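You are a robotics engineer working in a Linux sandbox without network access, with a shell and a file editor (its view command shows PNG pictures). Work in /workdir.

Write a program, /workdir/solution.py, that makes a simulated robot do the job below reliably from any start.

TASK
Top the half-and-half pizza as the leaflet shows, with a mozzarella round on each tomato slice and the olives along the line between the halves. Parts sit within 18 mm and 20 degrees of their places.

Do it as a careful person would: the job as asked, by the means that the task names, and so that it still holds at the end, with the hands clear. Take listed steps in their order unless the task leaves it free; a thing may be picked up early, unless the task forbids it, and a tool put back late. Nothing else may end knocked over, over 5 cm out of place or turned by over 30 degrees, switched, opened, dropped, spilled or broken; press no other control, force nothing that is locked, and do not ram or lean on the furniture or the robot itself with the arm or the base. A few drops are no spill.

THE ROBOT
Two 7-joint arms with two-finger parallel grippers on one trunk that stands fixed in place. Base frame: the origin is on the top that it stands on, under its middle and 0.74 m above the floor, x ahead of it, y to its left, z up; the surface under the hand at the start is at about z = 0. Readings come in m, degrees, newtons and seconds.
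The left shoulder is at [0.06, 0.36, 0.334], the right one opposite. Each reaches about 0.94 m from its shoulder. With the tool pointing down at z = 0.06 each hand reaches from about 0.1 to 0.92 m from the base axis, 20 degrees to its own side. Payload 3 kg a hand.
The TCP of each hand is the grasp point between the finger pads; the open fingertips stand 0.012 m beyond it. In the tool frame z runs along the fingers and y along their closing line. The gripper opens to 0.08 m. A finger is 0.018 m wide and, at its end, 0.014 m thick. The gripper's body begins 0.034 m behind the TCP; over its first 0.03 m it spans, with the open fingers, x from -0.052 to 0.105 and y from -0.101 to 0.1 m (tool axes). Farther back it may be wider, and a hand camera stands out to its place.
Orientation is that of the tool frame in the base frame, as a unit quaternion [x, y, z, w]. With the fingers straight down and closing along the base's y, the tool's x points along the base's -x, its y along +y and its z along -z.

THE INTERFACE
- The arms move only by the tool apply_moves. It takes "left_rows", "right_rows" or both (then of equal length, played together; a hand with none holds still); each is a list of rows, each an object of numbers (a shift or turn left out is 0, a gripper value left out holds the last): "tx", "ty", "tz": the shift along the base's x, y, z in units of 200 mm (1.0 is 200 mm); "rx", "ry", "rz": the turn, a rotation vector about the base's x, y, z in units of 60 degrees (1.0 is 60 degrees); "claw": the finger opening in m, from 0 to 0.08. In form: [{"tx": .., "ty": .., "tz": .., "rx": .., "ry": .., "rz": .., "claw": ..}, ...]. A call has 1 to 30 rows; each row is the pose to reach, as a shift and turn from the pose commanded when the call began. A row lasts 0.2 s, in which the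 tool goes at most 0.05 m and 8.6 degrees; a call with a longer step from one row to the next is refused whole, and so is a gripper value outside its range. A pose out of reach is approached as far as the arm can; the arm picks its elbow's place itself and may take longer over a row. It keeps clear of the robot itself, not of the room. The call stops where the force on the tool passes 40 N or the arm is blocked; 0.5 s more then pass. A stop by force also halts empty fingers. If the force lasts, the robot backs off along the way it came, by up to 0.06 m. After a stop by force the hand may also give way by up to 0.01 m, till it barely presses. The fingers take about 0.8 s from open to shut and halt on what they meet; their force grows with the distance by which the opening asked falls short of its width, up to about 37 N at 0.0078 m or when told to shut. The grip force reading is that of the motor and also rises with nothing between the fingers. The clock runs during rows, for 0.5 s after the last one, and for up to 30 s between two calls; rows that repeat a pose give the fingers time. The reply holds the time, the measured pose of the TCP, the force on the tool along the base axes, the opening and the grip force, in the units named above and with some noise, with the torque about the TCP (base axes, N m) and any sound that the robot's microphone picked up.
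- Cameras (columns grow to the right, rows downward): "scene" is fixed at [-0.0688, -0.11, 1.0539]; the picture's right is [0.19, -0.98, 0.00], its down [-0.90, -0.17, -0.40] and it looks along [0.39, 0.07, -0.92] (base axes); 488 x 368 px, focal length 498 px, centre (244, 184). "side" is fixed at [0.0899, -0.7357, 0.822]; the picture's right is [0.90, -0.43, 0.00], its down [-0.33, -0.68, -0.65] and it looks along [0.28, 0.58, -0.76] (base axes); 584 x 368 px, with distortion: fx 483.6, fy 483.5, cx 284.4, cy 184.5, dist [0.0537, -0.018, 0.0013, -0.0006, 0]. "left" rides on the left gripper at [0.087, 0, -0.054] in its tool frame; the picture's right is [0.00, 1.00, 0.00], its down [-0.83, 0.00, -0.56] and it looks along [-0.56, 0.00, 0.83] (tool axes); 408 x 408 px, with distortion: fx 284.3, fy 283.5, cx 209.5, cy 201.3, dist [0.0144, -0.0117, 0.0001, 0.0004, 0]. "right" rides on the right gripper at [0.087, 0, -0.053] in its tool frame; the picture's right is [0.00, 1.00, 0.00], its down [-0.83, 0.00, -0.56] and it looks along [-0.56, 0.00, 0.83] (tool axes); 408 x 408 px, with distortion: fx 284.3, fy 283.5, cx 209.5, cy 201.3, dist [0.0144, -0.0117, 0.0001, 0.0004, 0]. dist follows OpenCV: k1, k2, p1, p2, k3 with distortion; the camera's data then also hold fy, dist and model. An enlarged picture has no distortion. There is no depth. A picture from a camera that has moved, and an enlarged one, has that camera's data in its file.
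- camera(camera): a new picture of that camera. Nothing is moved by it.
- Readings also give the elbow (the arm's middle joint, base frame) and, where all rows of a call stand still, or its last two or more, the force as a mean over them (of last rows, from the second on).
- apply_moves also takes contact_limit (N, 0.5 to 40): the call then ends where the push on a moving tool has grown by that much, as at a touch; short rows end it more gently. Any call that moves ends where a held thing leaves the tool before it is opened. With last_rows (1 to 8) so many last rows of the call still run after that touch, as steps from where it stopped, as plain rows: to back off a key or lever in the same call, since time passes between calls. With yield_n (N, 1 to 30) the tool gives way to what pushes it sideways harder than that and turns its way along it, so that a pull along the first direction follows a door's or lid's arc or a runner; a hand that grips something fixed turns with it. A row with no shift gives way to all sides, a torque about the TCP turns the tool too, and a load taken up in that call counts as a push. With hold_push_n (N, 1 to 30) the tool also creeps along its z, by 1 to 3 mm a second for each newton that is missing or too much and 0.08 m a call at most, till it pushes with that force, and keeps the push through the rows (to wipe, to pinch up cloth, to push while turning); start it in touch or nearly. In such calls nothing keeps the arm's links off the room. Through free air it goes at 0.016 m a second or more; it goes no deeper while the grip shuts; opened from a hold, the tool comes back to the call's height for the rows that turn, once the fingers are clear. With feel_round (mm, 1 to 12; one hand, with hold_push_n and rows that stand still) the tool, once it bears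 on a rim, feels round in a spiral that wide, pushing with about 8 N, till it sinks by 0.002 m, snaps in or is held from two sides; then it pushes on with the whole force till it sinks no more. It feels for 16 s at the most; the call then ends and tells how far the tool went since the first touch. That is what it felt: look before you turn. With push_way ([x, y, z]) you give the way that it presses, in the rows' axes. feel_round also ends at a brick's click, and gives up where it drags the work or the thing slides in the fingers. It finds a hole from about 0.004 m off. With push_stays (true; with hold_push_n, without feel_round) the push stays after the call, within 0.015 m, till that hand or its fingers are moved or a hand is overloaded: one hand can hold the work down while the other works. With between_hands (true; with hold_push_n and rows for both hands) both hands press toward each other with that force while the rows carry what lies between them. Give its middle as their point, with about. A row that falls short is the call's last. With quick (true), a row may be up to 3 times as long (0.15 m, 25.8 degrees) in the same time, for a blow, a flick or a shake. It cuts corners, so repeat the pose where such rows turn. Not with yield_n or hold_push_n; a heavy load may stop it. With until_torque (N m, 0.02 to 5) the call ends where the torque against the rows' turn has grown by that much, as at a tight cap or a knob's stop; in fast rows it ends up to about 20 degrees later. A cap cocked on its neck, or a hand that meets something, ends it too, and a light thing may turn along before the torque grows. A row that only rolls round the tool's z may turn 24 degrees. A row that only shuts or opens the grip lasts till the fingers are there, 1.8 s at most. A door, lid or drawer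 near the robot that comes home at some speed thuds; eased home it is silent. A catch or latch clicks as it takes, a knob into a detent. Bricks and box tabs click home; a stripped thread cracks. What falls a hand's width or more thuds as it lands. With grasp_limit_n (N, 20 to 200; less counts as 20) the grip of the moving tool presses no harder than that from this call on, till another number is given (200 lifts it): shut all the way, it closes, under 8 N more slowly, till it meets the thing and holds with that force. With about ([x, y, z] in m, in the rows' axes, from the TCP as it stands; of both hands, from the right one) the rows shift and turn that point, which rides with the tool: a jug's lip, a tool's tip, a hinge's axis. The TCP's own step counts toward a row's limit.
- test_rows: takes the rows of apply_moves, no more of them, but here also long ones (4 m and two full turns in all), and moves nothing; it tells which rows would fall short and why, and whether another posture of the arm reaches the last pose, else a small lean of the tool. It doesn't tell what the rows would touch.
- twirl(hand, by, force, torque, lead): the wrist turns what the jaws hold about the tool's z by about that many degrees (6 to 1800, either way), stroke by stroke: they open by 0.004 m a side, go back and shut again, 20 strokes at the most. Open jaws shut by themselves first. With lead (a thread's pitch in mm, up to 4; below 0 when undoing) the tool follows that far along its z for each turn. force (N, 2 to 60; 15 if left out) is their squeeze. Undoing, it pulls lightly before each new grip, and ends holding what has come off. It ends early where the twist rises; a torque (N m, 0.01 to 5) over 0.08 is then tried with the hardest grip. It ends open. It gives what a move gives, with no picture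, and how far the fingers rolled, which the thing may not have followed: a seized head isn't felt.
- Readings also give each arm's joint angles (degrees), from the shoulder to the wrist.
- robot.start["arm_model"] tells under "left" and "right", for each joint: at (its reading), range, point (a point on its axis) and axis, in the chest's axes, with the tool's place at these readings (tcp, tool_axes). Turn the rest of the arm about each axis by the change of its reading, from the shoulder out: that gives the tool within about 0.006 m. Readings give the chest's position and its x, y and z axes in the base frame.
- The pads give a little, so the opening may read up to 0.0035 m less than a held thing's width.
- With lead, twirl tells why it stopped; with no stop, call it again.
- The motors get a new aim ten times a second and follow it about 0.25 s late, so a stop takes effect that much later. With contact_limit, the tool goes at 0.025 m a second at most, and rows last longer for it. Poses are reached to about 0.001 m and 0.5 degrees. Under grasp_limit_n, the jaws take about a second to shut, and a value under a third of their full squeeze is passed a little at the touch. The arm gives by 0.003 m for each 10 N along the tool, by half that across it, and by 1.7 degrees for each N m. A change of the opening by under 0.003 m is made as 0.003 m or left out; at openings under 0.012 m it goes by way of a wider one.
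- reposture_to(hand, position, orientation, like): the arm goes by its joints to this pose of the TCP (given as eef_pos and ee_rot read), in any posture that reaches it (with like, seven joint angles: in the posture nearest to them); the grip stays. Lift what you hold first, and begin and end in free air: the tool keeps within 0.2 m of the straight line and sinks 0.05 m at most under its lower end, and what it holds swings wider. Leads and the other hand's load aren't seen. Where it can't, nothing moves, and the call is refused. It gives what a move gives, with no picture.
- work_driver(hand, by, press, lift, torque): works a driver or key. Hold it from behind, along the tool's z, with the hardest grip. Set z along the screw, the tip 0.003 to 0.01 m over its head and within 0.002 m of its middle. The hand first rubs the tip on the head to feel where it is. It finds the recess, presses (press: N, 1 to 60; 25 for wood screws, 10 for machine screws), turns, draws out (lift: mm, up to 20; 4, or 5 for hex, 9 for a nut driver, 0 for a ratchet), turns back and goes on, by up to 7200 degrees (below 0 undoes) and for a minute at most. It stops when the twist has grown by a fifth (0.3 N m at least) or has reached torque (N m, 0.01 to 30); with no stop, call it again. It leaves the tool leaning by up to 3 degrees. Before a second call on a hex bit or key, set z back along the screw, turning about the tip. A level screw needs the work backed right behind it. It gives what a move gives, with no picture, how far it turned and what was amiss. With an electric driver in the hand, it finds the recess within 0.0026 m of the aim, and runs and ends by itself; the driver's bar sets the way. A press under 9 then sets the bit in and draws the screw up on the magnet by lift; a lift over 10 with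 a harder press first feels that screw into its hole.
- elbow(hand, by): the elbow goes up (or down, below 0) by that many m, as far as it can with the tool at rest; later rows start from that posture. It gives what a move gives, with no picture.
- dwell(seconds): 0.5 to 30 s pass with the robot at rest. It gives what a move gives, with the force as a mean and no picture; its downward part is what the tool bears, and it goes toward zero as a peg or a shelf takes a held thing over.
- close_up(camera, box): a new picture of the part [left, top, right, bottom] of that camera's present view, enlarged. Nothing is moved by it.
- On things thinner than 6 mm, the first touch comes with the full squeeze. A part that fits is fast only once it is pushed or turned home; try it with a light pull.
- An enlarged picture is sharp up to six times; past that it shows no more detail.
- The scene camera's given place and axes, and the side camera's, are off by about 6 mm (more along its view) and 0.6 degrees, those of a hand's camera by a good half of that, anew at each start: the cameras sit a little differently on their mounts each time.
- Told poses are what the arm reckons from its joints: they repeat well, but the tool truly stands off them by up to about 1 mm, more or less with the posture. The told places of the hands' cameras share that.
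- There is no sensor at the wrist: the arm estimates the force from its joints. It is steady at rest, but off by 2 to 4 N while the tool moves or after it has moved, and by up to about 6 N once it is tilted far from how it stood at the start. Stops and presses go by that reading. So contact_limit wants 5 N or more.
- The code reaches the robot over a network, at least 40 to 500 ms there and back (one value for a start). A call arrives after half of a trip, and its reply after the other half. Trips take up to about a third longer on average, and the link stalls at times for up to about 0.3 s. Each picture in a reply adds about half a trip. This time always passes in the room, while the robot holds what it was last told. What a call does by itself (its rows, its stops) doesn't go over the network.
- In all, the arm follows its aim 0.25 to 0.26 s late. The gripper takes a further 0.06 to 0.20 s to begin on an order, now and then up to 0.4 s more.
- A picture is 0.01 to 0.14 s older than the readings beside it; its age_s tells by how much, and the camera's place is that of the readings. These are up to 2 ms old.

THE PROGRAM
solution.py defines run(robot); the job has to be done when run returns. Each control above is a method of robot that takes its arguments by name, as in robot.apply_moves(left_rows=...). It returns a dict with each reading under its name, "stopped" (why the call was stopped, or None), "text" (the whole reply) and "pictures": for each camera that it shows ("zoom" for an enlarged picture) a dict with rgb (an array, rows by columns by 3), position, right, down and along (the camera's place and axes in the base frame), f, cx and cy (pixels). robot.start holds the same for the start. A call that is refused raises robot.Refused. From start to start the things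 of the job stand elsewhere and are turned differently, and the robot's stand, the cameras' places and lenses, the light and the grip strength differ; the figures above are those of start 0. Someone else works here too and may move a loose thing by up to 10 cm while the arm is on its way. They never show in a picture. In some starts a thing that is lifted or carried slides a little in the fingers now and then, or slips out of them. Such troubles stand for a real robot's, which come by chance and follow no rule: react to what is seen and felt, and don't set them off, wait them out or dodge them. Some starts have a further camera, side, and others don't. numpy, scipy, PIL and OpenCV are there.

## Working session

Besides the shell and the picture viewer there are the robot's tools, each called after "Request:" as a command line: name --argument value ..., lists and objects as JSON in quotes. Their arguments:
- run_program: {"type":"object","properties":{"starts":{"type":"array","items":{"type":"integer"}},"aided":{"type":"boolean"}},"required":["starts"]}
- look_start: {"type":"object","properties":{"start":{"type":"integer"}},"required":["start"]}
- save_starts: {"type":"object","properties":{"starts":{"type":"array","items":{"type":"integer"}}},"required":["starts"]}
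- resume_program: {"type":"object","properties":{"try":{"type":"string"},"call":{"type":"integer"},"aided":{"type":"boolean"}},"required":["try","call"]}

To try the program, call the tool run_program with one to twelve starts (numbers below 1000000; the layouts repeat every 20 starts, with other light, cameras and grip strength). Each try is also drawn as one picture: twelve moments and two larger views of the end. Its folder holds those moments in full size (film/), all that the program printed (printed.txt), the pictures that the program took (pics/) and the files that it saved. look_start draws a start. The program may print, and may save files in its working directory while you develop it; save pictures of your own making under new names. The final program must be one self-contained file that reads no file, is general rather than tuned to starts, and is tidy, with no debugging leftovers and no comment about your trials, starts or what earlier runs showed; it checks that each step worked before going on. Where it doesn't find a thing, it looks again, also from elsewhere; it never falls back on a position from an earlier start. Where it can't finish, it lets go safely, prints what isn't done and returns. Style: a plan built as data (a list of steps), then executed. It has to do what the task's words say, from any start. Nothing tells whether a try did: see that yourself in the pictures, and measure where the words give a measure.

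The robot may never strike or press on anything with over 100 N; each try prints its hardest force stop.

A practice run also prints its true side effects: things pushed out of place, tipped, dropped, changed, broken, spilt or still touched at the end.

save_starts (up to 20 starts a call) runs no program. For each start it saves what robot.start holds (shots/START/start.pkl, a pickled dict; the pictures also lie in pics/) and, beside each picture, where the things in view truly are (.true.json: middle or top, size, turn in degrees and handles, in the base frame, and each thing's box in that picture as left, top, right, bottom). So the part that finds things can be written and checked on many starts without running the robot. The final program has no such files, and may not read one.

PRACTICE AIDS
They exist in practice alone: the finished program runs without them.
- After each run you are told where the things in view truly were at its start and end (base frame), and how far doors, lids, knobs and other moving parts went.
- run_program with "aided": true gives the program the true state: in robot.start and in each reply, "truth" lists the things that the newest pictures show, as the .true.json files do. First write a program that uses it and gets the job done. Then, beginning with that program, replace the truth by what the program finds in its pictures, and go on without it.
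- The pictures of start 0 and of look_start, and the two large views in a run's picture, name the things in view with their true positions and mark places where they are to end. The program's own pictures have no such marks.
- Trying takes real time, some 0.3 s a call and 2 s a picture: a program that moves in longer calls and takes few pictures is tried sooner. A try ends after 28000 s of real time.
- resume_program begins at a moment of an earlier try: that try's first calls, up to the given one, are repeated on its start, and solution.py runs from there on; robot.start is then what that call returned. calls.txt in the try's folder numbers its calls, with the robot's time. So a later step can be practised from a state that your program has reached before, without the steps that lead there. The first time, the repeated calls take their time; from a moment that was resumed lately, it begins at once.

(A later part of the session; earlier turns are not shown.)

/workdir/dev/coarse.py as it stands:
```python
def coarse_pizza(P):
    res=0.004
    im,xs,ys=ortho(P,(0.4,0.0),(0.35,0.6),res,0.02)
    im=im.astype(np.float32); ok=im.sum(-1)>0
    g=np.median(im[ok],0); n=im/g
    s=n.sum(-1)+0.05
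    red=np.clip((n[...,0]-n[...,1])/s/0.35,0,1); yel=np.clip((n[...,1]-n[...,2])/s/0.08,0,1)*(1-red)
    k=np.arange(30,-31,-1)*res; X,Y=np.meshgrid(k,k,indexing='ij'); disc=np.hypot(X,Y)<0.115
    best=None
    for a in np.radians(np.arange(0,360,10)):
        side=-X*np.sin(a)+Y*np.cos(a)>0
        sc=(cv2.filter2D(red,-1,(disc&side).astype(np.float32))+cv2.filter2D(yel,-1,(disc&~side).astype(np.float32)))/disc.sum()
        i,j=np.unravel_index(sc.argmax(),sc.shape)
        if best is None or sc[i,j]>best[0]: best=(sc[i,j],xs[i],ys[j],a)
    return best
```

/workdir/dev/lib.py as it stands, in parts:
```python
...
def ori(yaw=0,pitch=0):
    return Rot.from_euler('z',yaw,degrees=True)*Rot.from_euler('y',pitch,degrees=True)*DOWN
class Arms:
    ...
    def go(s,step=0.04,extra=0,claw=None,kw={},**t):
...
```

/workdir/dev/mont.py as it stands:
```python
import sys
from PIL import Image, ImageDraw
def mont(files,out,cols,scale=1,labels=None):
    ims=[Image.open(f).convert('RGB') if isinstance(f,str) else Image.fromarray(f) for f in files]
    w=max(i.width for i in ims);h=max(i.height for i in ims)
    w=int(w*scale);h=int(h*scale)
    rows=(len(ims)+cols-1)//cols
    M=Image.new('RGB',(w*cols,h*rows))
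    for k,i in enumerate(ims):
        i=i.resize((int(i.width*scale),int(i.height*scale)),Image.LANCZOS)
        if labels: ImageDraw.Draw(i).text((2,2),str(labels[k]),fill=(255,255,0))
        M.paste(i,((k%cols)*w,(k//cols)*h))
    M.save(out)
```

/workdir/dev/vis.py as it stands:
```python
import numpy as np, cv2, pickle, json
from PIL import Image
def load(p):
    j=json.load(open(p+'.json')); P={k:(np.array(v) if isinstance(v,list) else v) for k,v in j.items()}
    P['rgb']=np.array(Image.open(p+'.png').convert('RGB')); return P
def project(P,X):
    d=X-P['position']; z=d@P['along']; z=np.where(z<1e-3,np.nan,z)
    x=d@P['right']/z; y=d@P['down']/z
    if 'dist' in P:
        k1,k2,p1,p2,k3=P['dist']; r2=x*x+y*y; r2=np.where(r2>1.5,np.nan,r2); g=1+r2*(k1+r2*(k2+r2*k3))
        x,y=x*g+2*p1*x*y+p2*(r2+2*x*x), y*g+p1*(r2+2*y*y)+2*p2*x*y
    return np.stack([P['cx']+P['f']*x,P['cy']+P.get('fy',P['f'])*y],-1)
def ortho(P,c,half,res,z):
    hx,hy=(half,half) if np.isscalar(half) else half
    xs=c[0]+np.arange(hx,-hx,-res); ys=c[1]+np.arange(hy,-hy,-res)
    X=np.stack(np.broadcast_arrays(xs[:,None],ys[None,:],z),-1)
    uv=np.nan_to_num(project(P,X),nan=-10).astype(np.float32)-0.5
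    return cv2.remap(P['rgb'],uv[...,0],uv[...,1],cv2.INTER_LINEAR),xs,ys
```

Request:
run_program --starts '[0,1,2,3,4,5,6,7,8,9]'

```text
start 0: the program ran to its end; ended at 9 s after 9 calls; force stops 0; side effects: none; picture: runs/004_start0/film.png
truly, at the start (base frame, m): calabresa slice middle [0.241, 0.284, 0.009], turned -168.0 degrees; calabresa slice middle [0.306, 0.287, 0.009], turned -107.0 degrees; calabresa slice middle [0.366, 0.29, 0.009], turned -92.0 degrees; calabresa slice middle [0.43, 0.295, 0.009], turned -121.0 degrees; mushroom cap middle [0.27, 0.187, 0.012], turned -157.0 degrees; mushroom cap middle [0.342, 0.189, 0.012], turned 16.0 degrees; mushroom cap middle [0.409, 0.192, 0.012], turned 34.0 degrees; tomato slice middle [0.329, -0.437, 0.009], turned 135.0 degrees; tomato slice middle [0.39, -0.434, 0.009], turned -159.0 degrees; tomato slice middle [0.449, -0.433, 0.009], turned -82.0 degrees; tomato slice middle [0.513, -0.434, 0.009], turned -109.0 degrees; mozzarella round middle [0.328, -0.375, 0.01], turned -68.0 degrees; mozzarella round middle [0.391, -0.375, 0.01], turned -149.0 degrees; mozzarella round middle [0.452, -0.375, 0.01], turned 73.0 degrees; mozzarella round middle [0.514, -0.375, 0.01], turned 2.0 degrees; black olive middle [0.358, -0.321, 0.014], turned -131.0 degrees
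truly, at the end (base frame, m): calabresa slice middle [0.241, 0.284, 0.009], turned -168.0 degrees; calabresa slice middle [0.306, 0.287, 0.009], turned -107.0 degrees; calabresa slice middle [0.366, 0.29, 0.009], turned -92.0 degrees; calabresa slice middle [0.43, 0.295, 0.009], turned -121.0 degrees; mushroom cap middle [0.27, 0.187, 0.012], turned -157.0 degrees; mushroom cap middle [0.342, 0.189, 0.012], turned 16.0 degrees; mushroom cap middle [0.409, 0.192, 0.012], turned 34.0 degrees; tomato slice middle [0.329, -0.437, 0.009], turned 135.0 degrees; tomato slice middle [0.39, -0.434, 0.009], turned -159.0 degrees; tomato slice middle [0.449, -0.433, 0.009], turned -82.0 degrees; tomato slice middle [0.513, -0.434, 0.009], turned -109.0 degrees; mozzarella round middle [0.328, -0.375, 0.01], turned -68.0 degrees; mozzarella round middle [0.391, -0.375, 0.01], turned -149.0 degrees; mozzarella round middle [0.452, -0.375, 0.01], turned 73.0 degrees; mozzarella round middle [0.514, -0.375, 0.01], turned 2.0 degrees; black olive middle [0.358, -0.321, 0.014], turned -131.0 degrees
0.3819999999999997 -0.09200000000000064 0.0

start 1: the program ran to its end; ended at 8 s after 9 calls; force stops 0; side effects: none; picture: runs/004_start1/film.png
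truly, at the start (base frame, m): calabresa slice middle [0.251, 0.383, 0.009], turned -179.0 degrees; calabresa slice middle [0.316, 0.374, 0.009], turned -119.0 degrees; calabresa slice middle [0.374, 0.364, 0.009], turned -103.0 degrees; calabresa slice middle [0.439, 0.357, 0.009], turned -132.0 degrees; mushroom cap middle [0.261, 0.283, 0.012], turned -168.0 degrees; mushroom cap middle [0.332, 0.27, 0.012], turned 4.0 degrees; mushroom cap middle [0.398, 0.26, 0.012], turned 22.0 degrees; tomato slice middle [0.265, -0.377, 0.009], turned 139.0 degrees; tomato slice middle [0.326, -0.37, 0.009], turned -155.0 degrees; tomato slice middle [0.385, -0.365, 0.009], turned -78.0 degrees; tomato slice middle [0.449, -0.362, 0.009], turned -105.0 degrees; mozzarella round middle [0.26, -0.316, 0.01], turned -64.0 degrees; mozzarella round middle [0.323, -0.312, 0.01], turned -145.0 degrees; mozzarella round middle [0.384, -0.307, 0.01], turned 77.0 degrees; mozzarella round middle [0.446, -0.302, 0.01], turned 6.0 degrees; black olive middle [0.287, -0.259, 0.014], turned -127.0 degrees
truly, at the end (base frame, m): calabresa slice middle [0.251, 0.383, 0.009], turned -179.0 degrees; calabresa slice middle [0.316, 0.374, 0.009], turned -119.0 degrees; calabresa slice middle [0.374, 0.364, 0.009], turned -103.0 degrees; calabresa slice middle [0.439, 0.357, 0.009], turned -132.0 degrees; mushroom cap middle [0.261, 0.283, 0.012], turned -168.0 degrees; mushroom cap middle [0.332, 0.27, 0.012], turned 4.0 degrees; mushroom cap middle [0.398, 0.26, 0.012], turned 22.0 degrees; tomato slice middle [0.265, -0.377, 0.009], turned 139.0 degrees; tomato slice middle [0.326, -0.37, 0.009], turned -155.0 degrees; tomato slice middle [0.385, -0.365, 0.009], turned -78.0 degrees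; tomato slice middle [0.449, -0.362, 0.009], turned -105.0 degrees; mozzarella round middle [0.26, -0.316, 0.01], turned -64.0 degrees; mozzarella round middle [0.323, -0.312, 0.01], turned -145.0 degrees; mozzarella round middle [0.384, -0.307, 0.01], turned 77.0 degrees; mozzarella round middle [0.446, -0.302, 0.01], turned 6.0 degrees; black olive middle [0.287, -0.259, 0.014], turned -127.0 degrees
0.3179999999999996 0.01599999999999946 0.0

start 2: the program ran to its end; ended at 10 s after 9 calls; force stops 0; side effects: none; picture: runs/004_start2/film.png
truly, at the start (base frame, m): calabresa slice middle [0.302, 0.384, 0.009], turned -169.0 degrees; calabresa slice middle [0.366, 0.386, 0.009], turned -109.0 degrees; calabresa slice middle [0.426, 0.387, 0.009], turned -93.0 degrees; calabresa slice middle [0.491, 0.39, 0.009], turned -122.0 degrees; mushroom cap middle [0.328, 0.286, 0.012], turned -158.0 degrees; mushroom cap middle [0.4, 0.286, 0.012], turned 14.0 degrees; mushroom cap middle [0.467, 0.288, 0.012], turned 32.0 degrees; tomato slice middle [0.274, -0.365, 0.009], turned 130.0 degrees; tomato slice middle [0.336, -0.367, 0.009], turned -164.0 degrees; tomato slice middle [0.395, -0.371, 0.009], turned -87.0 degrees; tomato slice middle [0.458, -0.378, 0.009], turned -113.0 degrees; mozzarella round middle [0.278, -0.303, 0.01], turned -72.0 degrees; mozzarella round middle [0.341, -0.309, 0.01], turned -154.0 degrees; mozzarella round middle [0.402, -0.314, 0.01], turned 69.0 degrees; mozzarella round middle [0.464, -0.318, 0.01], turned -3.0 degrees; black olive middle [0.313, -0.252, 0.014], turned -135.0 degrees
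truly, at the end (base frame, m): calabresa slice middle [0.302, 0.384, 0.009], turned -169.0 degrees; calabresa slice middle [0.366, 0.386, 0.009], turned -109.0 degrees; calabresa slice middle [0.426, 0.387, 0.009], turned -93.0 degrees; calabresa slice middle [0.491, 0.39, 0.009], turned -122.0 degrees; mushroom cap middle [0.328, 0.286, 0.012], turned -158.0 degrees; mushroom cap middle [0.4, 0.286, 0.012], turned 14.0 degrees; mushroom cap middle [0.467, 0.288, 0.012], turned 32.0 degrees; tomato slice middle [0.274, -0.365, 0.009], turned 130.0 degrees; tomato slice middle [0.336, -0.367, 0.009], turned -164.0 degrees; tomato slice middle [0.395, -0.371, 0.009], turned -87.0 degrees; tomato slice middle [0.458, -0.378, 0.009], turned -113.0 degrees; mozzarella round middle [0.278, -0.303, 0.01], turned -72.0 degrees; mozzarella round middle [0.341, -0.309, 0.01], turned -154.0 degrees; mozzarella round middle [0.402, -0.314, 0.01], turned 69.0 degrees; mozzarella round middle [0.464, -0.318, 0.01], turned -3.0 degrees; black olive middle [0.313, -0.252, 0.014], turned -135.0 degrees
0.37799999999999967 0.007999999999999452 0.0

start 3: the program ran to its end; ended at 8 s after 9 calls; force stops 0; side effects: none; picture: runs/004_start3/film.png
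truly, at the start (base frame, m): calabresa slice middle [0.255, 0.565, 0.009], turned -173.0 degrees; calabresa slice middle [0.32, 0.563, 0.009], turned -112.0 degrees; calabresa slice middle [0.379, 0.561, 0.009], turned -97.0 degrees; calabresa slice middle [0.444, 0.56, 0.009], turned -126.0 degrees; mushroom cap middle [0.275, 0.466, 0.012], turned -162.0 degrees; mushroom cap middle [0.347, 0.462, 0.012], turned 11.0 degrees; mushroom cap middle [0.414, 0.459, 0.012], turned 29.0 degrees; tomato slice middle [0.191, -0.182, 0.009], turned 149.0 degrees; tomato slice middle [0.25, -0.164, 0.009], turned -145.0 degrees; tomato slice middle [0.307, -0.149, 0.009], turned -68.0 degrees; tomato slice middle [0.369, -0.135, 0.009], turned -94.0 degrees; mozzarella round middle [0.175, -0.123, 0.01], turned -53.0 degrees; mozzarella round middle [0.236, -0.108, 0.01], turned -135.0 degrees; mozzarella round middle [0.295, -0.092, 0.01], turned 87.0 degrees; mozzarella round middle [0.356, -0.076, 0.01], turned 16.0 degrees; black olive middle [0.191, -0.063, 0.014], turned -117.0 degrees
truly, at the end (base frame, m): calabresa slice middle [0.255, 0.565, 0.009], turned -173.0 degrees; calabresa slice middle [0.32, 0.563, 0.009], turned -112.0 degrees; calabresa slice middle [0.379, 0.561, 0.009], turned -97.0 degrees; calabresa slice middle [0.444, 0.56, 0.009], turned -126.0 degrees; mushroom cap middle [0.275, 0.466, 0.012], turned -162.0 degrees; mushroom cap middle [0.347, 0.462, 0.012], turned 11.0 degrees; mushroom cap middle [0.414, 0.459, 0.012], turned 29.0 degrees; tomato slice middle [0.191, -0.182, 0.009], turned 149.0 degrees; tomato slice middle [0.25, -0.164, 0.009], turned -145.0 degrees; tomato slice middle [0.307, -0.149, 0.009], turned -68.0 degrees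; tomato slice middle [0.369, -0.135, 0.009], turned -94.0 degrees; mozzarella round middle [0.175, -0.123, 0.01], turned -53.0 degrees; mozzarella round middle [0.236, -0.108, 0.01], turned -135.0 degrees; mozzarella round middle [0.295, -0.092, 0.01], turned 87.0 degrees; mozzarella round middle [0.356, -0.076, 0.01], turned 16.0 degrees; black olive middle [0.191, -0.063, 0.014], turned -117.0 degrees
0.3899999999999997 0.22399999999999964 0.0

start 4: the program ran to its end; ended at 14 s after 9 calls; force stops 0; side effects: none; picture: runs/004_start4/film.png
truly, at the start (base frame, m): calabresa slice middle [0.237, 0.55, 0.009], turned -147.0 degrees; calabresa slice middle [0.296, 0.577, 0.009], turned -86.0 degrees; calabresa slice middle [0.351, 0.601, 0.009], turned -71.0 degrees; calabresa slice middle [0.409, 0.629, 0.009], turned -100.0 degrees; mushroom cap middle [0.299, 0.471, 0.012], turned -136.0 degrees; mushroom cap middle [0.366, 0.498, 0.012], turned 37.0 degrees; mushroom cap middle [0.427, 0.525, 0.012], turned 55.0 degrees; tomato slice middle [0.167, -0.166, 0.009], turned 143.0 degrees; tomato slice middle [0.227, -0.154, 0.009], turned -151.0 degrees; tomato slice middle [0.285, -0.145, 0.009], turned -75.0 degrees; tomato slice middle [0.349, -0.138, 0.009], turned -101.0 degrees; mozzarella round middle [0.157, -0.104, 0.01], turned -60.0 degrees; mozzarella round middle [0.219, -0.096, 0.01], turned -141.0 degrees; mozzarella round middle [0.28, -0.088, 0.01], turned 81.0 degrees; mozzarella round middle [0.342, -0.079, 0.01], turned 10.0 degrees; black olive middle [0.18, -0.047, 0.014], turned -123.0 degrees
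truly, at the end (base frame, m): calabresa slice middle [0.237, 0.55, 0.009], turned -147.0 degrees; calabresa slice middle [0.296, 0.577, 0.009], turned -86.0 degrees; calabresa slice middle [0.351, 0.601, 0.009], turned -71.0 degrees; calabresa slice middle [0.409, 0.629, 0.009], turned -100.0 degrees; mushroom cap middle [0.299, 0.471, 0.012], turned -136.0 degrees; mushroom cap middle [0.366, 0.498, 0.012], turned 37.0 degrees; mushroom cap middle [0.427, 0.525, 0.012], turned 55.0 degrees; tomato slice middle [0.167, -0.166, 0.009], turned 143.0 degrees; tomato slice middle [0.227, -0.154, 0.009], turned -151.0 degrees; tomato slice middle [0.285, -0.145, 0.009], turned -75.0 degrees; tomato slice middle [0.349, -0.138, 0.009], turned -101.0 degrees; mozzarella round middle [0.157, -0.104, 0.01], turned -60.0 degrees; mozzarella round middle [0.219, -0.096, 0.01], turned -141.0 degrees; mozzarella round middle [0.28, -0.088, 0.01], turned 81.0 degrees; mozzarella round middle [0.342, -0.079, 0.01], turned 10.0 degrees; black olive middle [0.18, -0.047, 0.014], turned -123.0 degrees
0.37799999999999967 0.19199999999999962 0.0

start 5: the program ran to its end; ended at 8 s after 9 calls; force stops 0; side effects: none; picture: runs/004_start5/film.png
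truly, at the start (base frame, m): calabresa slice middle [0.252, 0.482, 0.009], turned -177.0 degrees; calabresa slice middle [0.316, 0.475, 0.009], turned -116.0 degrees; calabresa slice middle [0.375, 0.468, 0.009], turned -101.0 degrees; calabresa slice middle [0.44, 0.463, 0.009], turned -130.0 degrees; mushroom cap middle [0.265, 0.382, 0.012], turned -166.0 degrees; mushroom cap middle [0.337, 0.372, 0.012], turned 7.0 degrees; mushroom cap middle [0.403, 0.365, 0.012], turned 24.0 degrees; tomato slice middle [0.179, -0.241, 0.009], turned 133.0 degrees; tomato slice middle [0.241, -0.24, 0.009], turned -161.0 degrees; tomato slice middle [0.3, -0.24, 0.009], turned -84.0 degrees; tomato slice middle [0.363, -0.244, 0.009], turned -110.0 degrees; mozzarella round middle [0.179, -0.179, 0.01], turned -69.0 degrees; mozzarella round middle [0.242, -0.181, 0.01], turned -151.0 degrees; mozzarella round middle [0.304, -0.183, 0.01], turned 72.0 degrees; mozzarella round middle [0.366, -0.184, 0.01], turned 1.0 degrees; black olive middle [0.211, -0.126, 0.014], turned -132.0 degrees
truly, at the end (base frame, m): calabresa slice middle [0.252, 0.482, 0.009], turned -177.0 degrees; calabresa slice middle [0.316, 0.475, 0.009], turned -116.0 degrees; calabresa slice middle [0.375, 0.468, 0.009], turned -101.0 degrees; calabresa slice middle [0.44, 0.463, 0.009], turned -130.0 degrees; mushroom cap middle [0.265, 0.382, 0.012], turned -166.0 degrees; mushroom cap middle [0.337, 0.372, 0.012], turned 7.0 degrees; mushroom cap middle [0.403, 0.365, 0.012], turned 24.0 degrees; tomato slice middle [0.179, -0.241, 0.009], turned 133.0 degrees; tomato slice middle [0.241, -0.24, 0.009], turned -161.0 degrees; tomato slice middle [0.3, -0.24, 0.009], turned -84.0 degrees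; tomato slice middle [0.363, -0.244, 0.009], turned -110.0 degrees; mozzarella round middle [0.179, -0.179, 0.01], turned -69.0 degrees; mozzarella round middle [0.242, -0.181, 0.01], turned -151.0 degrees; mozzarella round middle [0.304, -0.183, 0.01], turned 72.0 degrees; mozzarella round middle [0.366, -0.184, 0.01], turned 1.0 degrees; black olive middle [0.211, -0.126, 0.014], turned -132.0 degrees
0.3819999999999997 0.11999999999999955 0.0

start 6: the program ran to its end; ended at 9 s after 9 calls; force stops 0; side effects: none; picture: runs/004_start6/film.png
truly, at the start (base frame, m): calabresa slice middle [0.314, 0.514, 0.009], turned 173.0 degrees; calabresa slice middle [0.376, 0.496, 0.009], turned -127.0 degrees; calabresa slice middle [0.433, 0.478, 0.009], turned -111.0 degrees; calabresa slice middle [0.496, 0.462, 0.009], turned -140.0 degrees; mushroom cap middle [0.309, 0.413, 0.012], turned -176.0 degrees; mushroom cap middle [0.378, 0.391, 0.012], turned -3.0 degrees; mushroom cap middle [0.442, 0.372, 0.012], turned 14.0 degrees; tomato slice middle [0.177, -0.255, 0.009], turned 137.0 degrees; tomato slice middle [0.239, -0.25, 0.009], turned -157.0 degrees; tomato slice middle [0.298, -0.247, 0.009], turned -80.0 degrees; tomato slice middle [0.361, -0.246, 0.009], turned -107.0 degrees; mozzarella round middle [0.174, -0.193, 0.01], turned -66.0 degrees; mozzarella round middle [0.237, -0.191, 0.01], turned -147.0 degrees; mozzarella round middle [0.298, -0.189, 0.01], turned 75.0 degrees; mozzarella round middle [0.36, -0.186, 0.01], turned 4.0 degrees; black olive middle [0.203, -0.138, 0.014], turned -129.0 degrees
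truly, at the end (base frame, m): calabresa slice middle [0.314, 0.514, 0.009], turned 173.0 degrees; calabresa slice middle [0.376, 0.496, 0.009], turned -127.0 degrees; calabresa slice middle [0.433, 0.478, 0.009], turned -111.0 degrees; calabresa slice middle [0.496, 0.462, 0.009], turned -140.0 degrees; mushroom cap middle [0.309, 0.413, 0.012], turned -176.0 degrees; mushroom cap middle [0.378, 0.391, 0.012], turned -3.0 degrees; mushroom cap middle [0.442, 0.372, 0.012], turned 14.0 degrees; tomato slice middle [0.177, -0.255, 0.009], turned 137.0 degrees; tomato slice middle [0.239, -0.25, 0.009], turned -157.0 degrees; tomato slice middle [0.298, -0.247, 0.009], turned -80.0 degrees; tomato slice middle [0.361, -0.246, 0.009], turned -107.0 degrees; mozzarella round middle [0.174, -0.193, 0.01], turned -66.0 degrees; mozzarella round middle [0.237, -0.191, 0.01], turned -147.0 degrees; mozzarella round middle [0.298, -0.189, 0.01], turned 75.0 degrees; mozzarella round middle [0.36, -0.186, 0.01], turned 4.0 degrees; black olive middle [0.203, -0.138, 0.014], turned -129.0 degrees
0.3939999999999997 0.09999999999999953 0.0

start 7: the program ran to its end; ended at 12 s after 9 calls; force stops 0; side effects: none; picture: runs/004_start7/film.png
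truly, at the start (base frame, m): calabresa slice middle [0.251, 0.346, 0.009], turned -159.0 degrees; calabresa slice middle [0.314, 0.359, 0.009], turned -99.0 degrees; calabresa slice middle [0.373, 0.37, 0.009], turned -84.0 degrees; calabresa slice middle [0.436, 0.385, 0.009], turned -113.0 degrees; mushroom cap middle [0.294, 0.255, 0.012], turned -149.0 degrees; mushroom cap middle [0.365, 0.267, 0.012], turned 24.0 degrees; mushroom cap middle [0.43, 0.28, 0.012], turned 42.0 degrees; tomato slice middle [0.312, -0.373, 0.009], turned 146.0 degrees; tomato slice middle [0.372, -0.358, 0.009], turned -148.0 degrees; tomato slice middle [0.429, -0.346, 0.009], turned -71.0 degrees; tomato slice middle [0.492, -0.335, 0.009], turned -97.0 degrees; mozzarella round middle [0.299, -0.313, 0.01], turned -56.0 degrees; mozzarella round middle [0.36, -0.301, 0.01], turned -138.0 degrees; mozzarella round middle [0.421, -0.289, 0.01], turned 84.0 degrees; mozzarella round middle [0.482, -0.276, 0.01], turned 13.0 degrees; black olive middle [0.318, -0.254, 0.014], turned -120.0 degrees
truly, at the end (base frame, m): calabresa slice middle [0.251, 0.346, 0.009], turned -159.0 degrees; calabresa slice middle [0.314, 0.359, 0.009], turned -99.0 degrees; calabresa slice middle [0.373, 0.37, 0.009], turned -84.0 degrees; calabresa slice middle [0.436, 0.385, 0.009], turned -113.0 degrees; mushroom cap middle [0.294, 0.255, 0.012], turned -149.0 degrees; mushroom cap middle [0.365, 0.267, 0.012], turned 24.0 degrees; mushroom cap middle [0.43, 0.28, 0.012], turned 42.0 degrees; tomato slice middle [0.312, -0.373, 0.009], turned 146.0 degrees; tomato slice middle [0.372, -0.358, 0.009], turned -148.0 degrees; tomato slice middle [0.429, -0.346, 0.009], turned -71.0 degrees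; tomato slice middle [0.492, -0.335, 0.009], turned -97.0 degrees; mozzarella round middle [0.299, -0.313, 0.01], turned -56.0 degrees; mozzarella round middle [0.36, -0.301, 0.01], turned -138.0 degrees; mozzarella round middle [0.421, -0.289, 0.01], turned 84.0 degrees; mozzarella round middle [0.482, -0.276, 0.01], turned 13.0 degrees; black olive middle [0.318, -0.254, 0.014], turned -120.0 degrees
0.3939999999999997 -0.004000000000000559 0.0

start 8: the program ran to its end; ended at 12 s after 9 calls; force stops 0; side effects: none; picture: runs/004_start8/film.png
truly, at the start (base frame, m): calabresa slice middle [0.229, 0.267, 0.009], turned -156.0 degrees; calabresa slice middle [0.292, 0.284, 0.009], turned -95.0 degrees; calabresa slice middle [0.35, 0.298, 0.009], turned -80.0 degrees; calabresa slice middle [0.412, 0.317, 0.009], turned -109.0 degrees; mushroom cap middle [0.277, 0.178, 0.012], turned -145.0 degrees; mushroom cap middle [0.348, 0.195, 0.012], turned 28.0 degrees; mushroom cap middle [0.412, 0.212, 0.012], turned 45.0 degrees; tomato slice middle [0.322, -0.47, 0.009], turned 144.0 degrees; tomato slice middle [0.382, -0.458, 0.009], turned -150.0 degrees; tomato slice middle [0.44, -0.448, 0.009], turned -73.0 degrees; tomato slice middle [0.503, -0.439, 0.009], turned -100.0 degrees; mozzarella round middle [0.311, -0.409, 0.01], turned -59.0 degrees; mozzarella round middle [0.373, -0.4, 0.01], turned -140.0 degrees; mozzarella round middle [0.434, -0.39, 0.01], turned 82.0 degrees; mozzarella round middle [0.495, -0.38, 0.01], turned 11.0 degrees; black olive middle [0.333, -0.351, 0.014], turned -122.0 degrees
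truly, at the end (base frame, m): calabresa slice middle [0.229, 0.267, 0.009], turned -156.0 degrees; calabresa slice middle [0.292, 0.284, 0.009], turned -95.0 degrees; calabresa slice middle [0.35, 0.298, 0.009], turned -80.0 degrees; calabresa slice middle [0.412, 0.317, 0.009], turned -109.0 degrees; mushroom cap middle [0.277, 0.178, 0.012], turned -145.0 degrees; mushroom cap middle [0.348, 0.195, 0.012], turned 28.0 degrees; mushroom cap middle [0.412, 0.212, 0.012], turned 45.0 degrees; tomato slice middle [0.322, -0.47, 0.009], turned 144.0 degrees; tomato slice middle [0.382, -0.458, 0.009], turned -150.0 degrees; tomato slice middle [0.44, -0.448, 0.009], turned -73.0 degrees; tomato slice middle [0.503, -0.439, 0.009], turned -100.0 degrees; mozzarella round middle [0.311, -0.409, 0.01], turned -59.0 degrees; mozzarella round middle [0.373, -0.4, 0.01], turned -140.0 degrees; mozzarella round middle [0.434, -0.39, 0.01], turned 82.0 degrees; mozzarella round middle [0.495, -0.38, 0.01], turned 11.0 degrees; black olive middle [0.333, -0.351, 0.014], turned -122.0 degrees
0.36999999999999966 -0.08800000000000063 0.0

start 9: the program ran to its end; ended at 12 s after 9 calls; force stops 0; side effects: none; picture: runs/004_start9/film.png
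truly, at the start (base frame, m): calabresa slice middle [0.231, 0.282, 0.009], turned -169.0 degrees; calabresa slice middle [0.296, 0.285, 0.009], turned -108.0 degrees; calabresa slice middle [0.355, 0.286, 0.009], turned -93.0 degrees; calabresa slice middle [0.42, 0.291, 0.009], turned -122.0 degrees; mushroom cap middle [0.258, 0.185, 0.012], turned -158.0 degrees; mushroom cap middle [0.33, 0.185, 0.012], turned 15.0 degrees; mushroom cap middle [0.397, 0.188, 0.012], turned 33.0 degrees; tomato slice middle [0.307, -0.509, 0.009], turned 156.0 degrees; tomato slice middle [0.364, -0.484, 0.009], turned -138.0 degrees; tomato slice middle [0.418, -0.462, 0.009], turned -62.0 degrees; tomato slice middle [0.478, -0.441, 0.009], turned -88.0 degrees; mozzarella round middle [0.284, -0.451, 0.01], turned -47.0 degrees; mozzarella round middle [0.343, -0.429, 0.01], turned -128.0 degrees; mozzarella round middle [0.4, -0.407, 0.01], turned 94.0 degrees; mozzarella round middle [0.459, -0.385, 0.01], turned 23.0 degrees; black olive middle [0.294, -0.39, 0.014], turned -110.0 degrees
truly, at the end (base frame, m): calabresa slice middle [0.231, 0.282, 0.009], turned -169.0 degrees; calabresa slice middle [0.296, 0.285, 0.009], turned -108.0 degrees; calabresa slice middle [0.355, 0.286, 0.009], turned -93.0 degrees; calabresa slice middle [0.42, 0.291, 0.009], turned -122.0 degrees; mushroom cap middle [0.258, 0.185, 0.012], turned -158.0 degrees; mushroom cap middle [0.33, 0.185, 0.012], turned 15.0 degrees; mushroom cap middle [0.397, 0.188, 0.012], turned 33.0 degrees; tomato slice middle [0.307, -0.509, 0.009], turned 156.0 degrees; tomato slice middle [0.364, -0.484, 0.009], turned -138.0 degrees; tomato slice middle [0.418, -0.462, 0.009], turned -62.0 degrees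; tomato slice middle [0.478, -0.441, 0.009], turned -88.0 degrees; mozzarella round middle [0.284, -0.451, 0.01], turned -47.0 degrees; mozzarella round middle [0.343, -0.429, 0.01], turned -128.0 degrees; mozzarella round middle [0.4, -0.407, 0.01], turned 94.0 degrees; mozzarella round middle [0.459, -0.385, 0.01], turned 23.0 degrees; black olive middle [0.294, -0.39, 0.014], turned -110.0 degrees
0.3859999999999997 -0.08800000000000063 0.0
```

```bash
cd /workdir/dev; ls ../runs/004_start0/pics | grep png; python3 -c "
from mont import *
import glob
mont([glob.glob(f'../runs/004_start{i}/pics/*zoom.png')[0] for i in range(10)],'m1.png',5,0.95,labels=range(10))
"
```

```text
000_left.png
000_right.png
000_scene.png
000_side.png
003_scene.png
004_left.png
005_right.png
007_zoom.png
009_right.png
```

View /workdir/dev/m1.png

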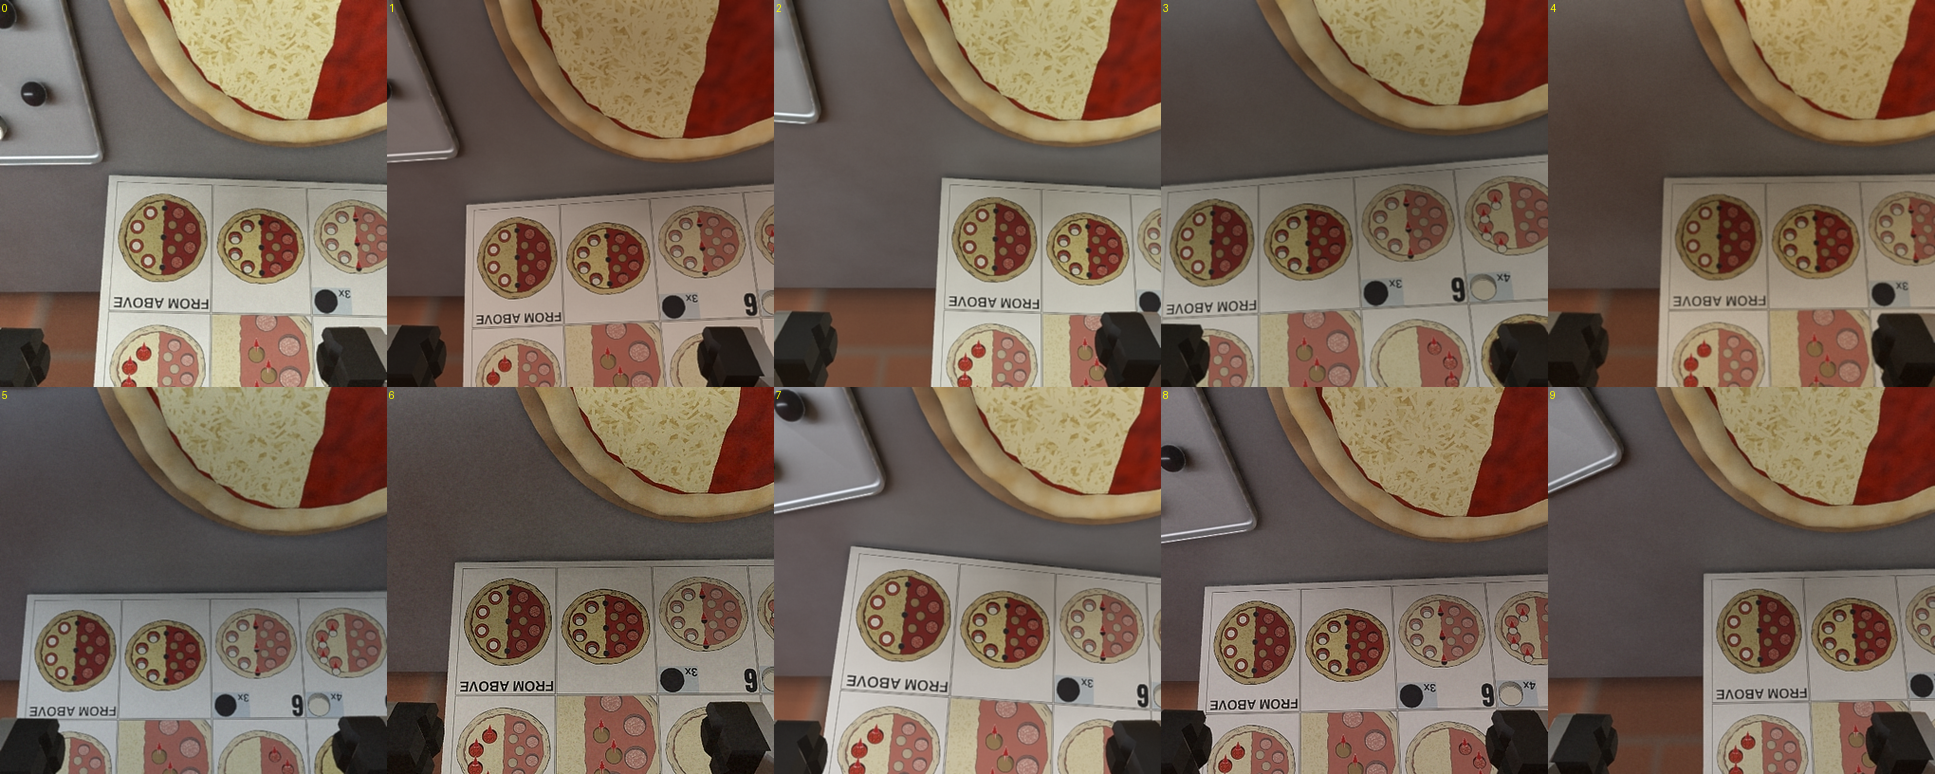

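```bash
cd /workdir; cat dev/lib.py dev/vis.py dev/coarse.py > solution.py; cat >> solution.py <<'E'
def run(robot):
    A=Arms(robot)
    _,x,y,a=coarse_pizza(robot.start['pictures']['scene'])
    A.go(left=([0.36,y+0.33,0.28],ori()),right=([0.36,y-0.33,0.28],ori()))
    A.go(right=([x+0.05,y-0.1,0.25],ori(0,-15)))
    robot.close_up(camera='right',box=[138,170,232,264])
    robot.close_up(camera='right',box=[120,150,280,310])
    robot.close_up(camera='right',box=[200,170,300,270])
    robot.camera(camera='right')
    for p,R in [([x,y,0.22],ori(0,25)),([x-0.05,y,0.15],ori(0,0)),([x,y-0.05,0.15],ori(60,0)),([x,y+0.05,0.15],ori(-60,0)),([x-0.1,y,0.08],ori(0,-15)),([x,y,0.10],ori(0,0))]:
        A.go(right=(p,R),extra=1)
        robot.camera(camera='right')
    for c in (0.06,0.04,0.02,0.0):
        A.go(right=(p,R),extra=3,claw=c)
        print(c,A.last['right_gripper_width'],A.last['right_grip_force'])
        robot.camera(camera='right')
E
```

```text
(no output)
```

Request:
run_program --starts '[0]'

```text
start 0: the program ran to its end; ended at 30 s after 26 calls; force stops 0; side effects: none; picture: runs/005_start0/film.png
truly, at the start (base frame, m): calabresa slice middle [0.241, 0.284, 0.009], turned -168.0 degrees; calabresa slice middle [0.306, 0.287, 0.009], turned -107.0 degrees; calabresa slice middle [0.366, 0.29, 0.009], turned -92.0 degrees; calabresa slice middle [0.43, 0.295, 0.009], turned -121.0 degrees; mushroom cap middle [0.27, 0.187, 0.012], turned -157.0 degrees; mushroom cap middle [0.342, 0.189, 0.012], turned 16.0 degrees; mushroom cap middle [0.409, 0.192, 0.012], turned 34.0 degrees; tomato slice middle [0.329, -0.437, 0.009], turned 135.0 degrees; tomato slice middle [0.39, -0.434, 0.009], turned -159.0 degrees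; tomato slice middle [0.449, -0.433, 0.009], turned -82.0 degrees; tomato slice middle [0.513, -0.434, 0.009], turned -109.0 degrees; mozzarella round middle [0.328, -0.375, 0.01], turned -68.0 degrees; mozzarella round middle [0.391, -0.375, 0.01], turned -149.0 degrees; mozzarella round middle [0.452, -0.375, 0.01], turned 73.0 degrees; mozzarella round middle [0.514, -0.375, 0.01], turned 2.0 degrees; black olive middle [0.358, -0.321, 0.014], turned -131.0 degrees
truly, at the end (base frame, m): calabresa slice middle [0.241, 0.284, 0.009], turned -168.0 degrees; calabresa slice middle [0.306, 0.287, 0.009], turned -107.0 degrees; calabresa slice middle [0.366, 0.29, 0.009], turned -92.0 degrees; calabresa slice middle [0.43, 0.295, 0.009], turned -121.0 degrees; mushroom cap middle [0.27, 0.187, 0.012], turned -157.0 degrees; mushroom cap middle [0.342, 0.189, 0.012], turned 16.0 degrees; mushroom cap middle [0.409, 0.192, 0.012], turned 34.0 degrees; tomato slice middle [0.329, -0.437, 0.009], turned 135.0 degrees; tomato slice middle [0.39, -0.434, 0.009], turned -159.0 degrees; tomato slice middle [0.449, -0.433, 0.009], turned -82.0 degrees; tomato slice middle [0.513, -0.434, 0.009], turned -109.0 degrees; mozzarella round middle [0.328, -0.375, 0.01], turned -68.0 degrees; mozzarella round middle [0.391, -0.375, 0.01], turned -149.0 degrees; mozzarella round middle [0.452, -0.375, 0.01], turned 73.0 degrees; mozzarella round middle [0.514, -0.375, 0.01], turned 2.0 degrees; black olive middle [0.358, -0.321, 0.014], turned -131.0 degrees
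0.06 0.06 0.1
0.04 0.04 0.0
0.02 0.02 0.0
0.0 0.0 28.9
```

```bash
cd /workdir/dev; python3 -c "
from mont import *
import glob
f=sorted(glob.glob('../runs/005_start0/pics/*.png'))[4:]; print([x[-13:] for x in f])
mont(f,'m1.png',5,0.95)
"
```

```text
['/003_zoom.png', '/004_zoom.png', '/006_zoom.png', '007_right.png', '009_right.png', '011_right.png', '014_right.png', '016_right.png', '019_right.png', '021_right.png', '023_right.png', '026_right.png', '028_right.png', '030_right.png']
```

View /workdir/dev/m1.png

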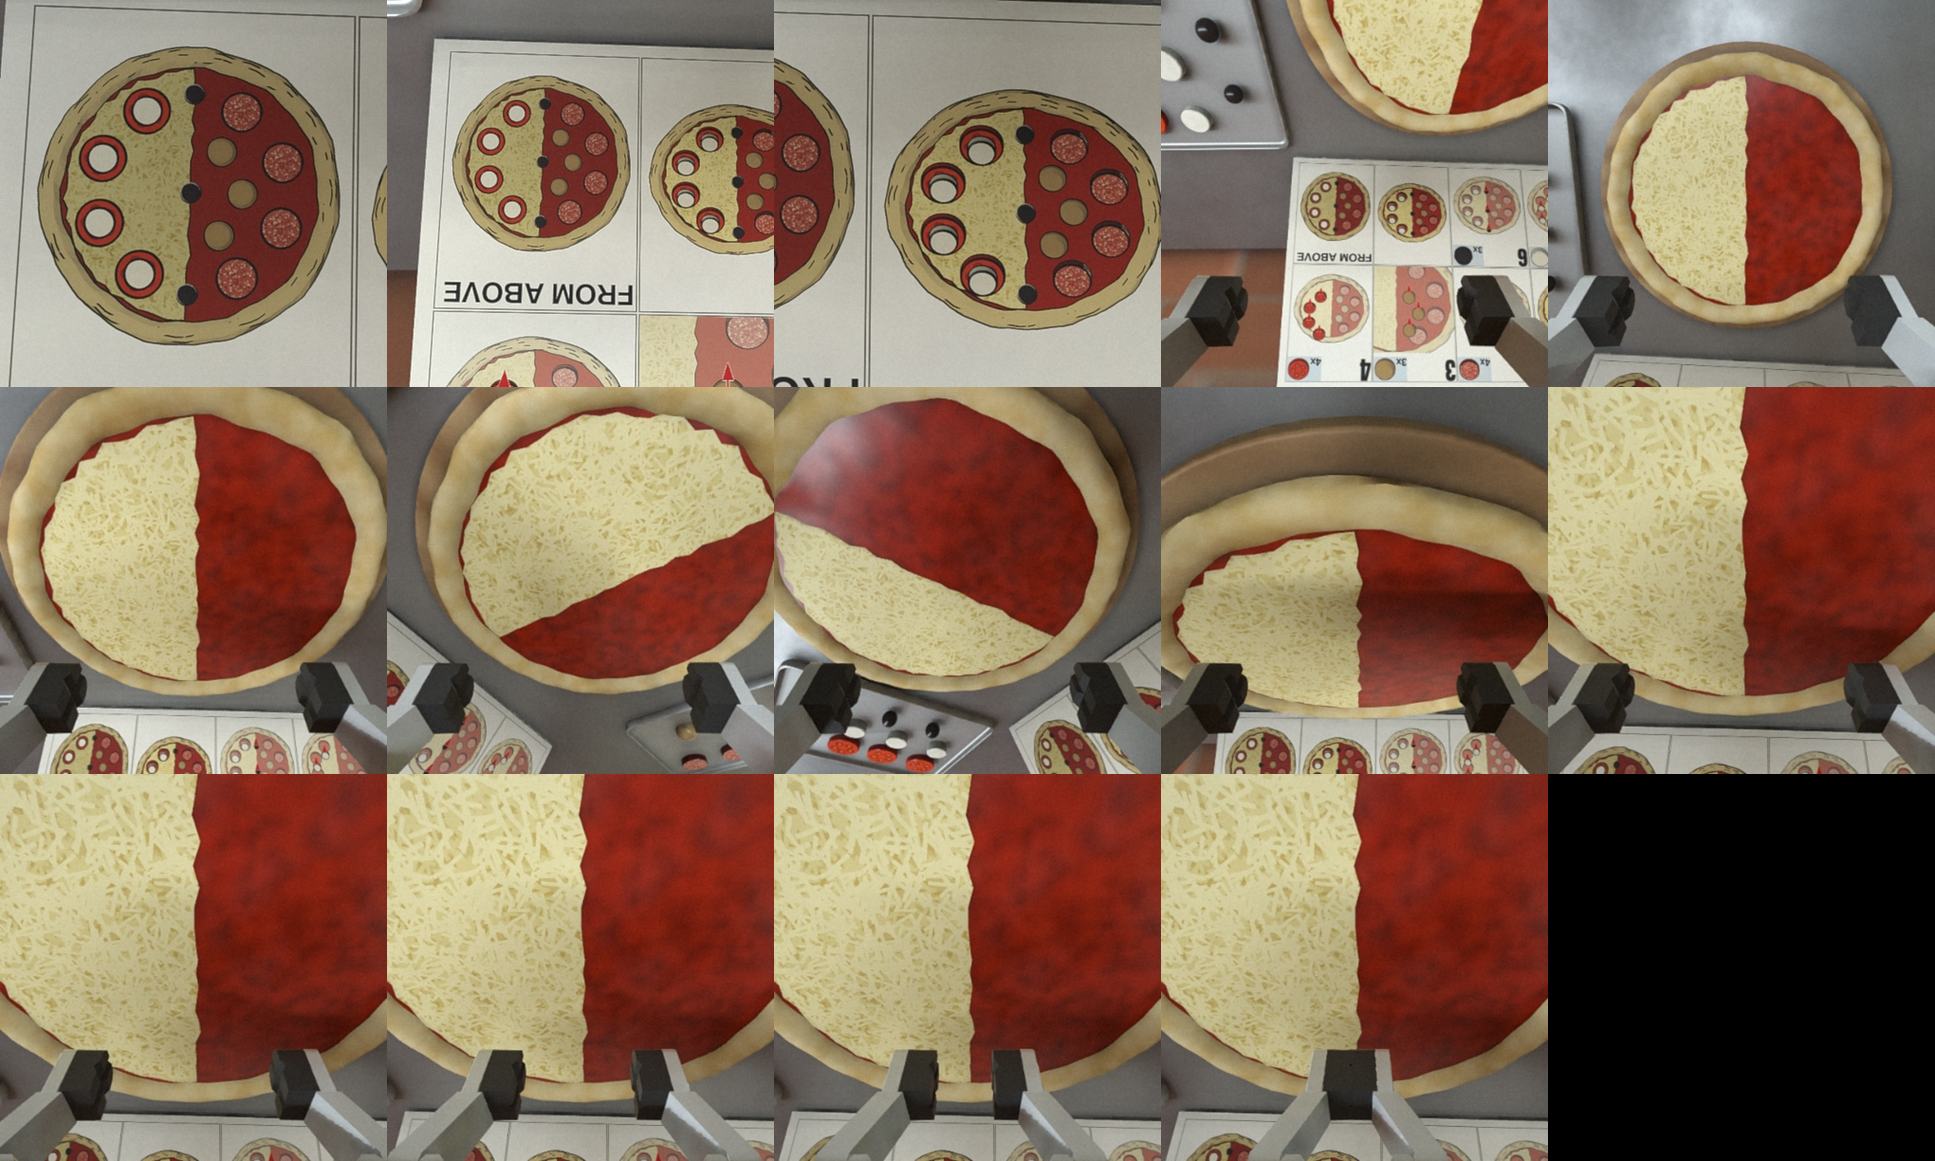

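```bash
cd /workdir/dev; cat > calib_test.py <<'E'
from vis import *
from mont import mont
from scipy.optimize import least_squares
from scipy.spatial.transform import Rotation as Rot
d='../runs/005_start0/pics/'
Ps=[load(d+n) for n in ['009_right','011_right','014_right','016_right','019_right','021_right']]
def adj(P,v):
    R=np.stack([P['right'],P['down'],P['along']],1); R2=R@Rot.from_rotvec(v[3:6]).as_matrix()
    return dict(P,position=P['position']+R@v[:3],right=R2[:,0],down=R2[:,1],along=R2[:,2])
def onplane(P,uv,z):
    K=np.array([[P['f'],0,P['cx']],[0,P.get('fy',P['f']),P['cy']],[0,0,1]])
    n=cv2.undistortPoints(uv.reshape(-1,1,2).astype(float),K,P.get('dist',np.zeros(5))).reshape(-1,2)
    r=n[:,:1]*P['right']+n[:,1:]*P['down']+P['along']
    return P['position']+r*((z-P['position'][2])/r[:,2])[:,None]
c=(0.382,-0.092);res=0.0007
sift=cv2.SIFT_create(contrastThreshold=0.01)
F=[]
for P in Ps:
    im,xs,ys=ortho(P,c,0.16,res,0.02)
    m=((np.hypot(xs[:,None]-c[0],ys[None]-c[1])<0.105)&(im[...,1]>100)).astype(np.uint8)
    k,de=sift.detectAndCompute(im[...,2],m)
    p=np.array([q.pt for q in k]); X=np.c_[xs[0]-p[:,1]*res,ys[0]-p[:,0]*res,np.full(len(p),0.02)]
    F.append((project(P,X),de,X))
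M=[]
for i in range(6):
  for j in range(i):
    mm=[a for a,b in cv2.BFMatcher().knnMatch(F[i][1],F[j][1],k=2) if a.distance<0.7*b.distance]
    a=np.array([m.queryIdx for m in mm]);b=np.array([m.trainIdx for m in mm])
    ok=np.linalg.norm(F[i][2][a]-F[j][2][b],axis=1)<0.015
    M.append((i,j,F[i][0][a[ok]],F[j][0][b[ok]])); print(i,j,ok.sum(),np.median(F[i][2][a[ok]]-F[j][2][b[ok]],0).round(4))
def r(v):
    Q=[adj(P,v) for P in Ps]
    return np.concatenate([(onplane(Q[i],a,v[6])-onplane(Q[j],b,v[6]))[:,:2].ravel()*1000 for i,j,a,b in M]+[v[:3]/0.003,v[3:6]/0.006])
s=least_squares(r,np.r_[np.zeros(6),0.02],loss='soft_l1',f_scale=0.3,x_scale=0.003)
print(s.x.round(4),np.median(abs(s.fun)))
Q=[adj(P,s.x) for P in Ps]
mont([ortho(P,c,0.17,0.0006,s.x[6])[0] for P in Q],'m1.png',3)
pickle.dump((Q,s.x),open('cal0.pkl','wb'))
E
python3 calib_test.py
```

```text
1 0 346 [ 0.0014 -0.0004  0.    ]
2 0 302 [0.0016 0.004  0.    ]
2 1 390 [0.0004 0.0045 0.    ]
3 0 315 [-0.0035 -0.0022  0.    ]
3 1 285 [-0.0049 -0.0019  0.    ]
3 2 267 [-0.0052 -0.0063  0.    ]
4 0 92 [ 0.0063 -0.0012  0.    ]
4 1 115 [ 0.0051 -0.0008  0.    ]
4 2 103 [ 0.0043 -0.0053  0.    ]
4 3 61 [0.0099 0.0013 0.    ]
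5 0 208 [ 0.0009 -0.0006  0.    ]
5 1 345 [-0.0008 -0.0001  0.    ]
5 2 416 [-0.001  -0.0046  0.    ]
5 3 227 [0.0041 0.0019 0.    ]
5 4 82 [-0.0062  0.0007  0.    ]
[ 0.0023 -0.0001  0.0015  0.0037  0.0028  0.0039  0.0227] 0.19665602329127507
```

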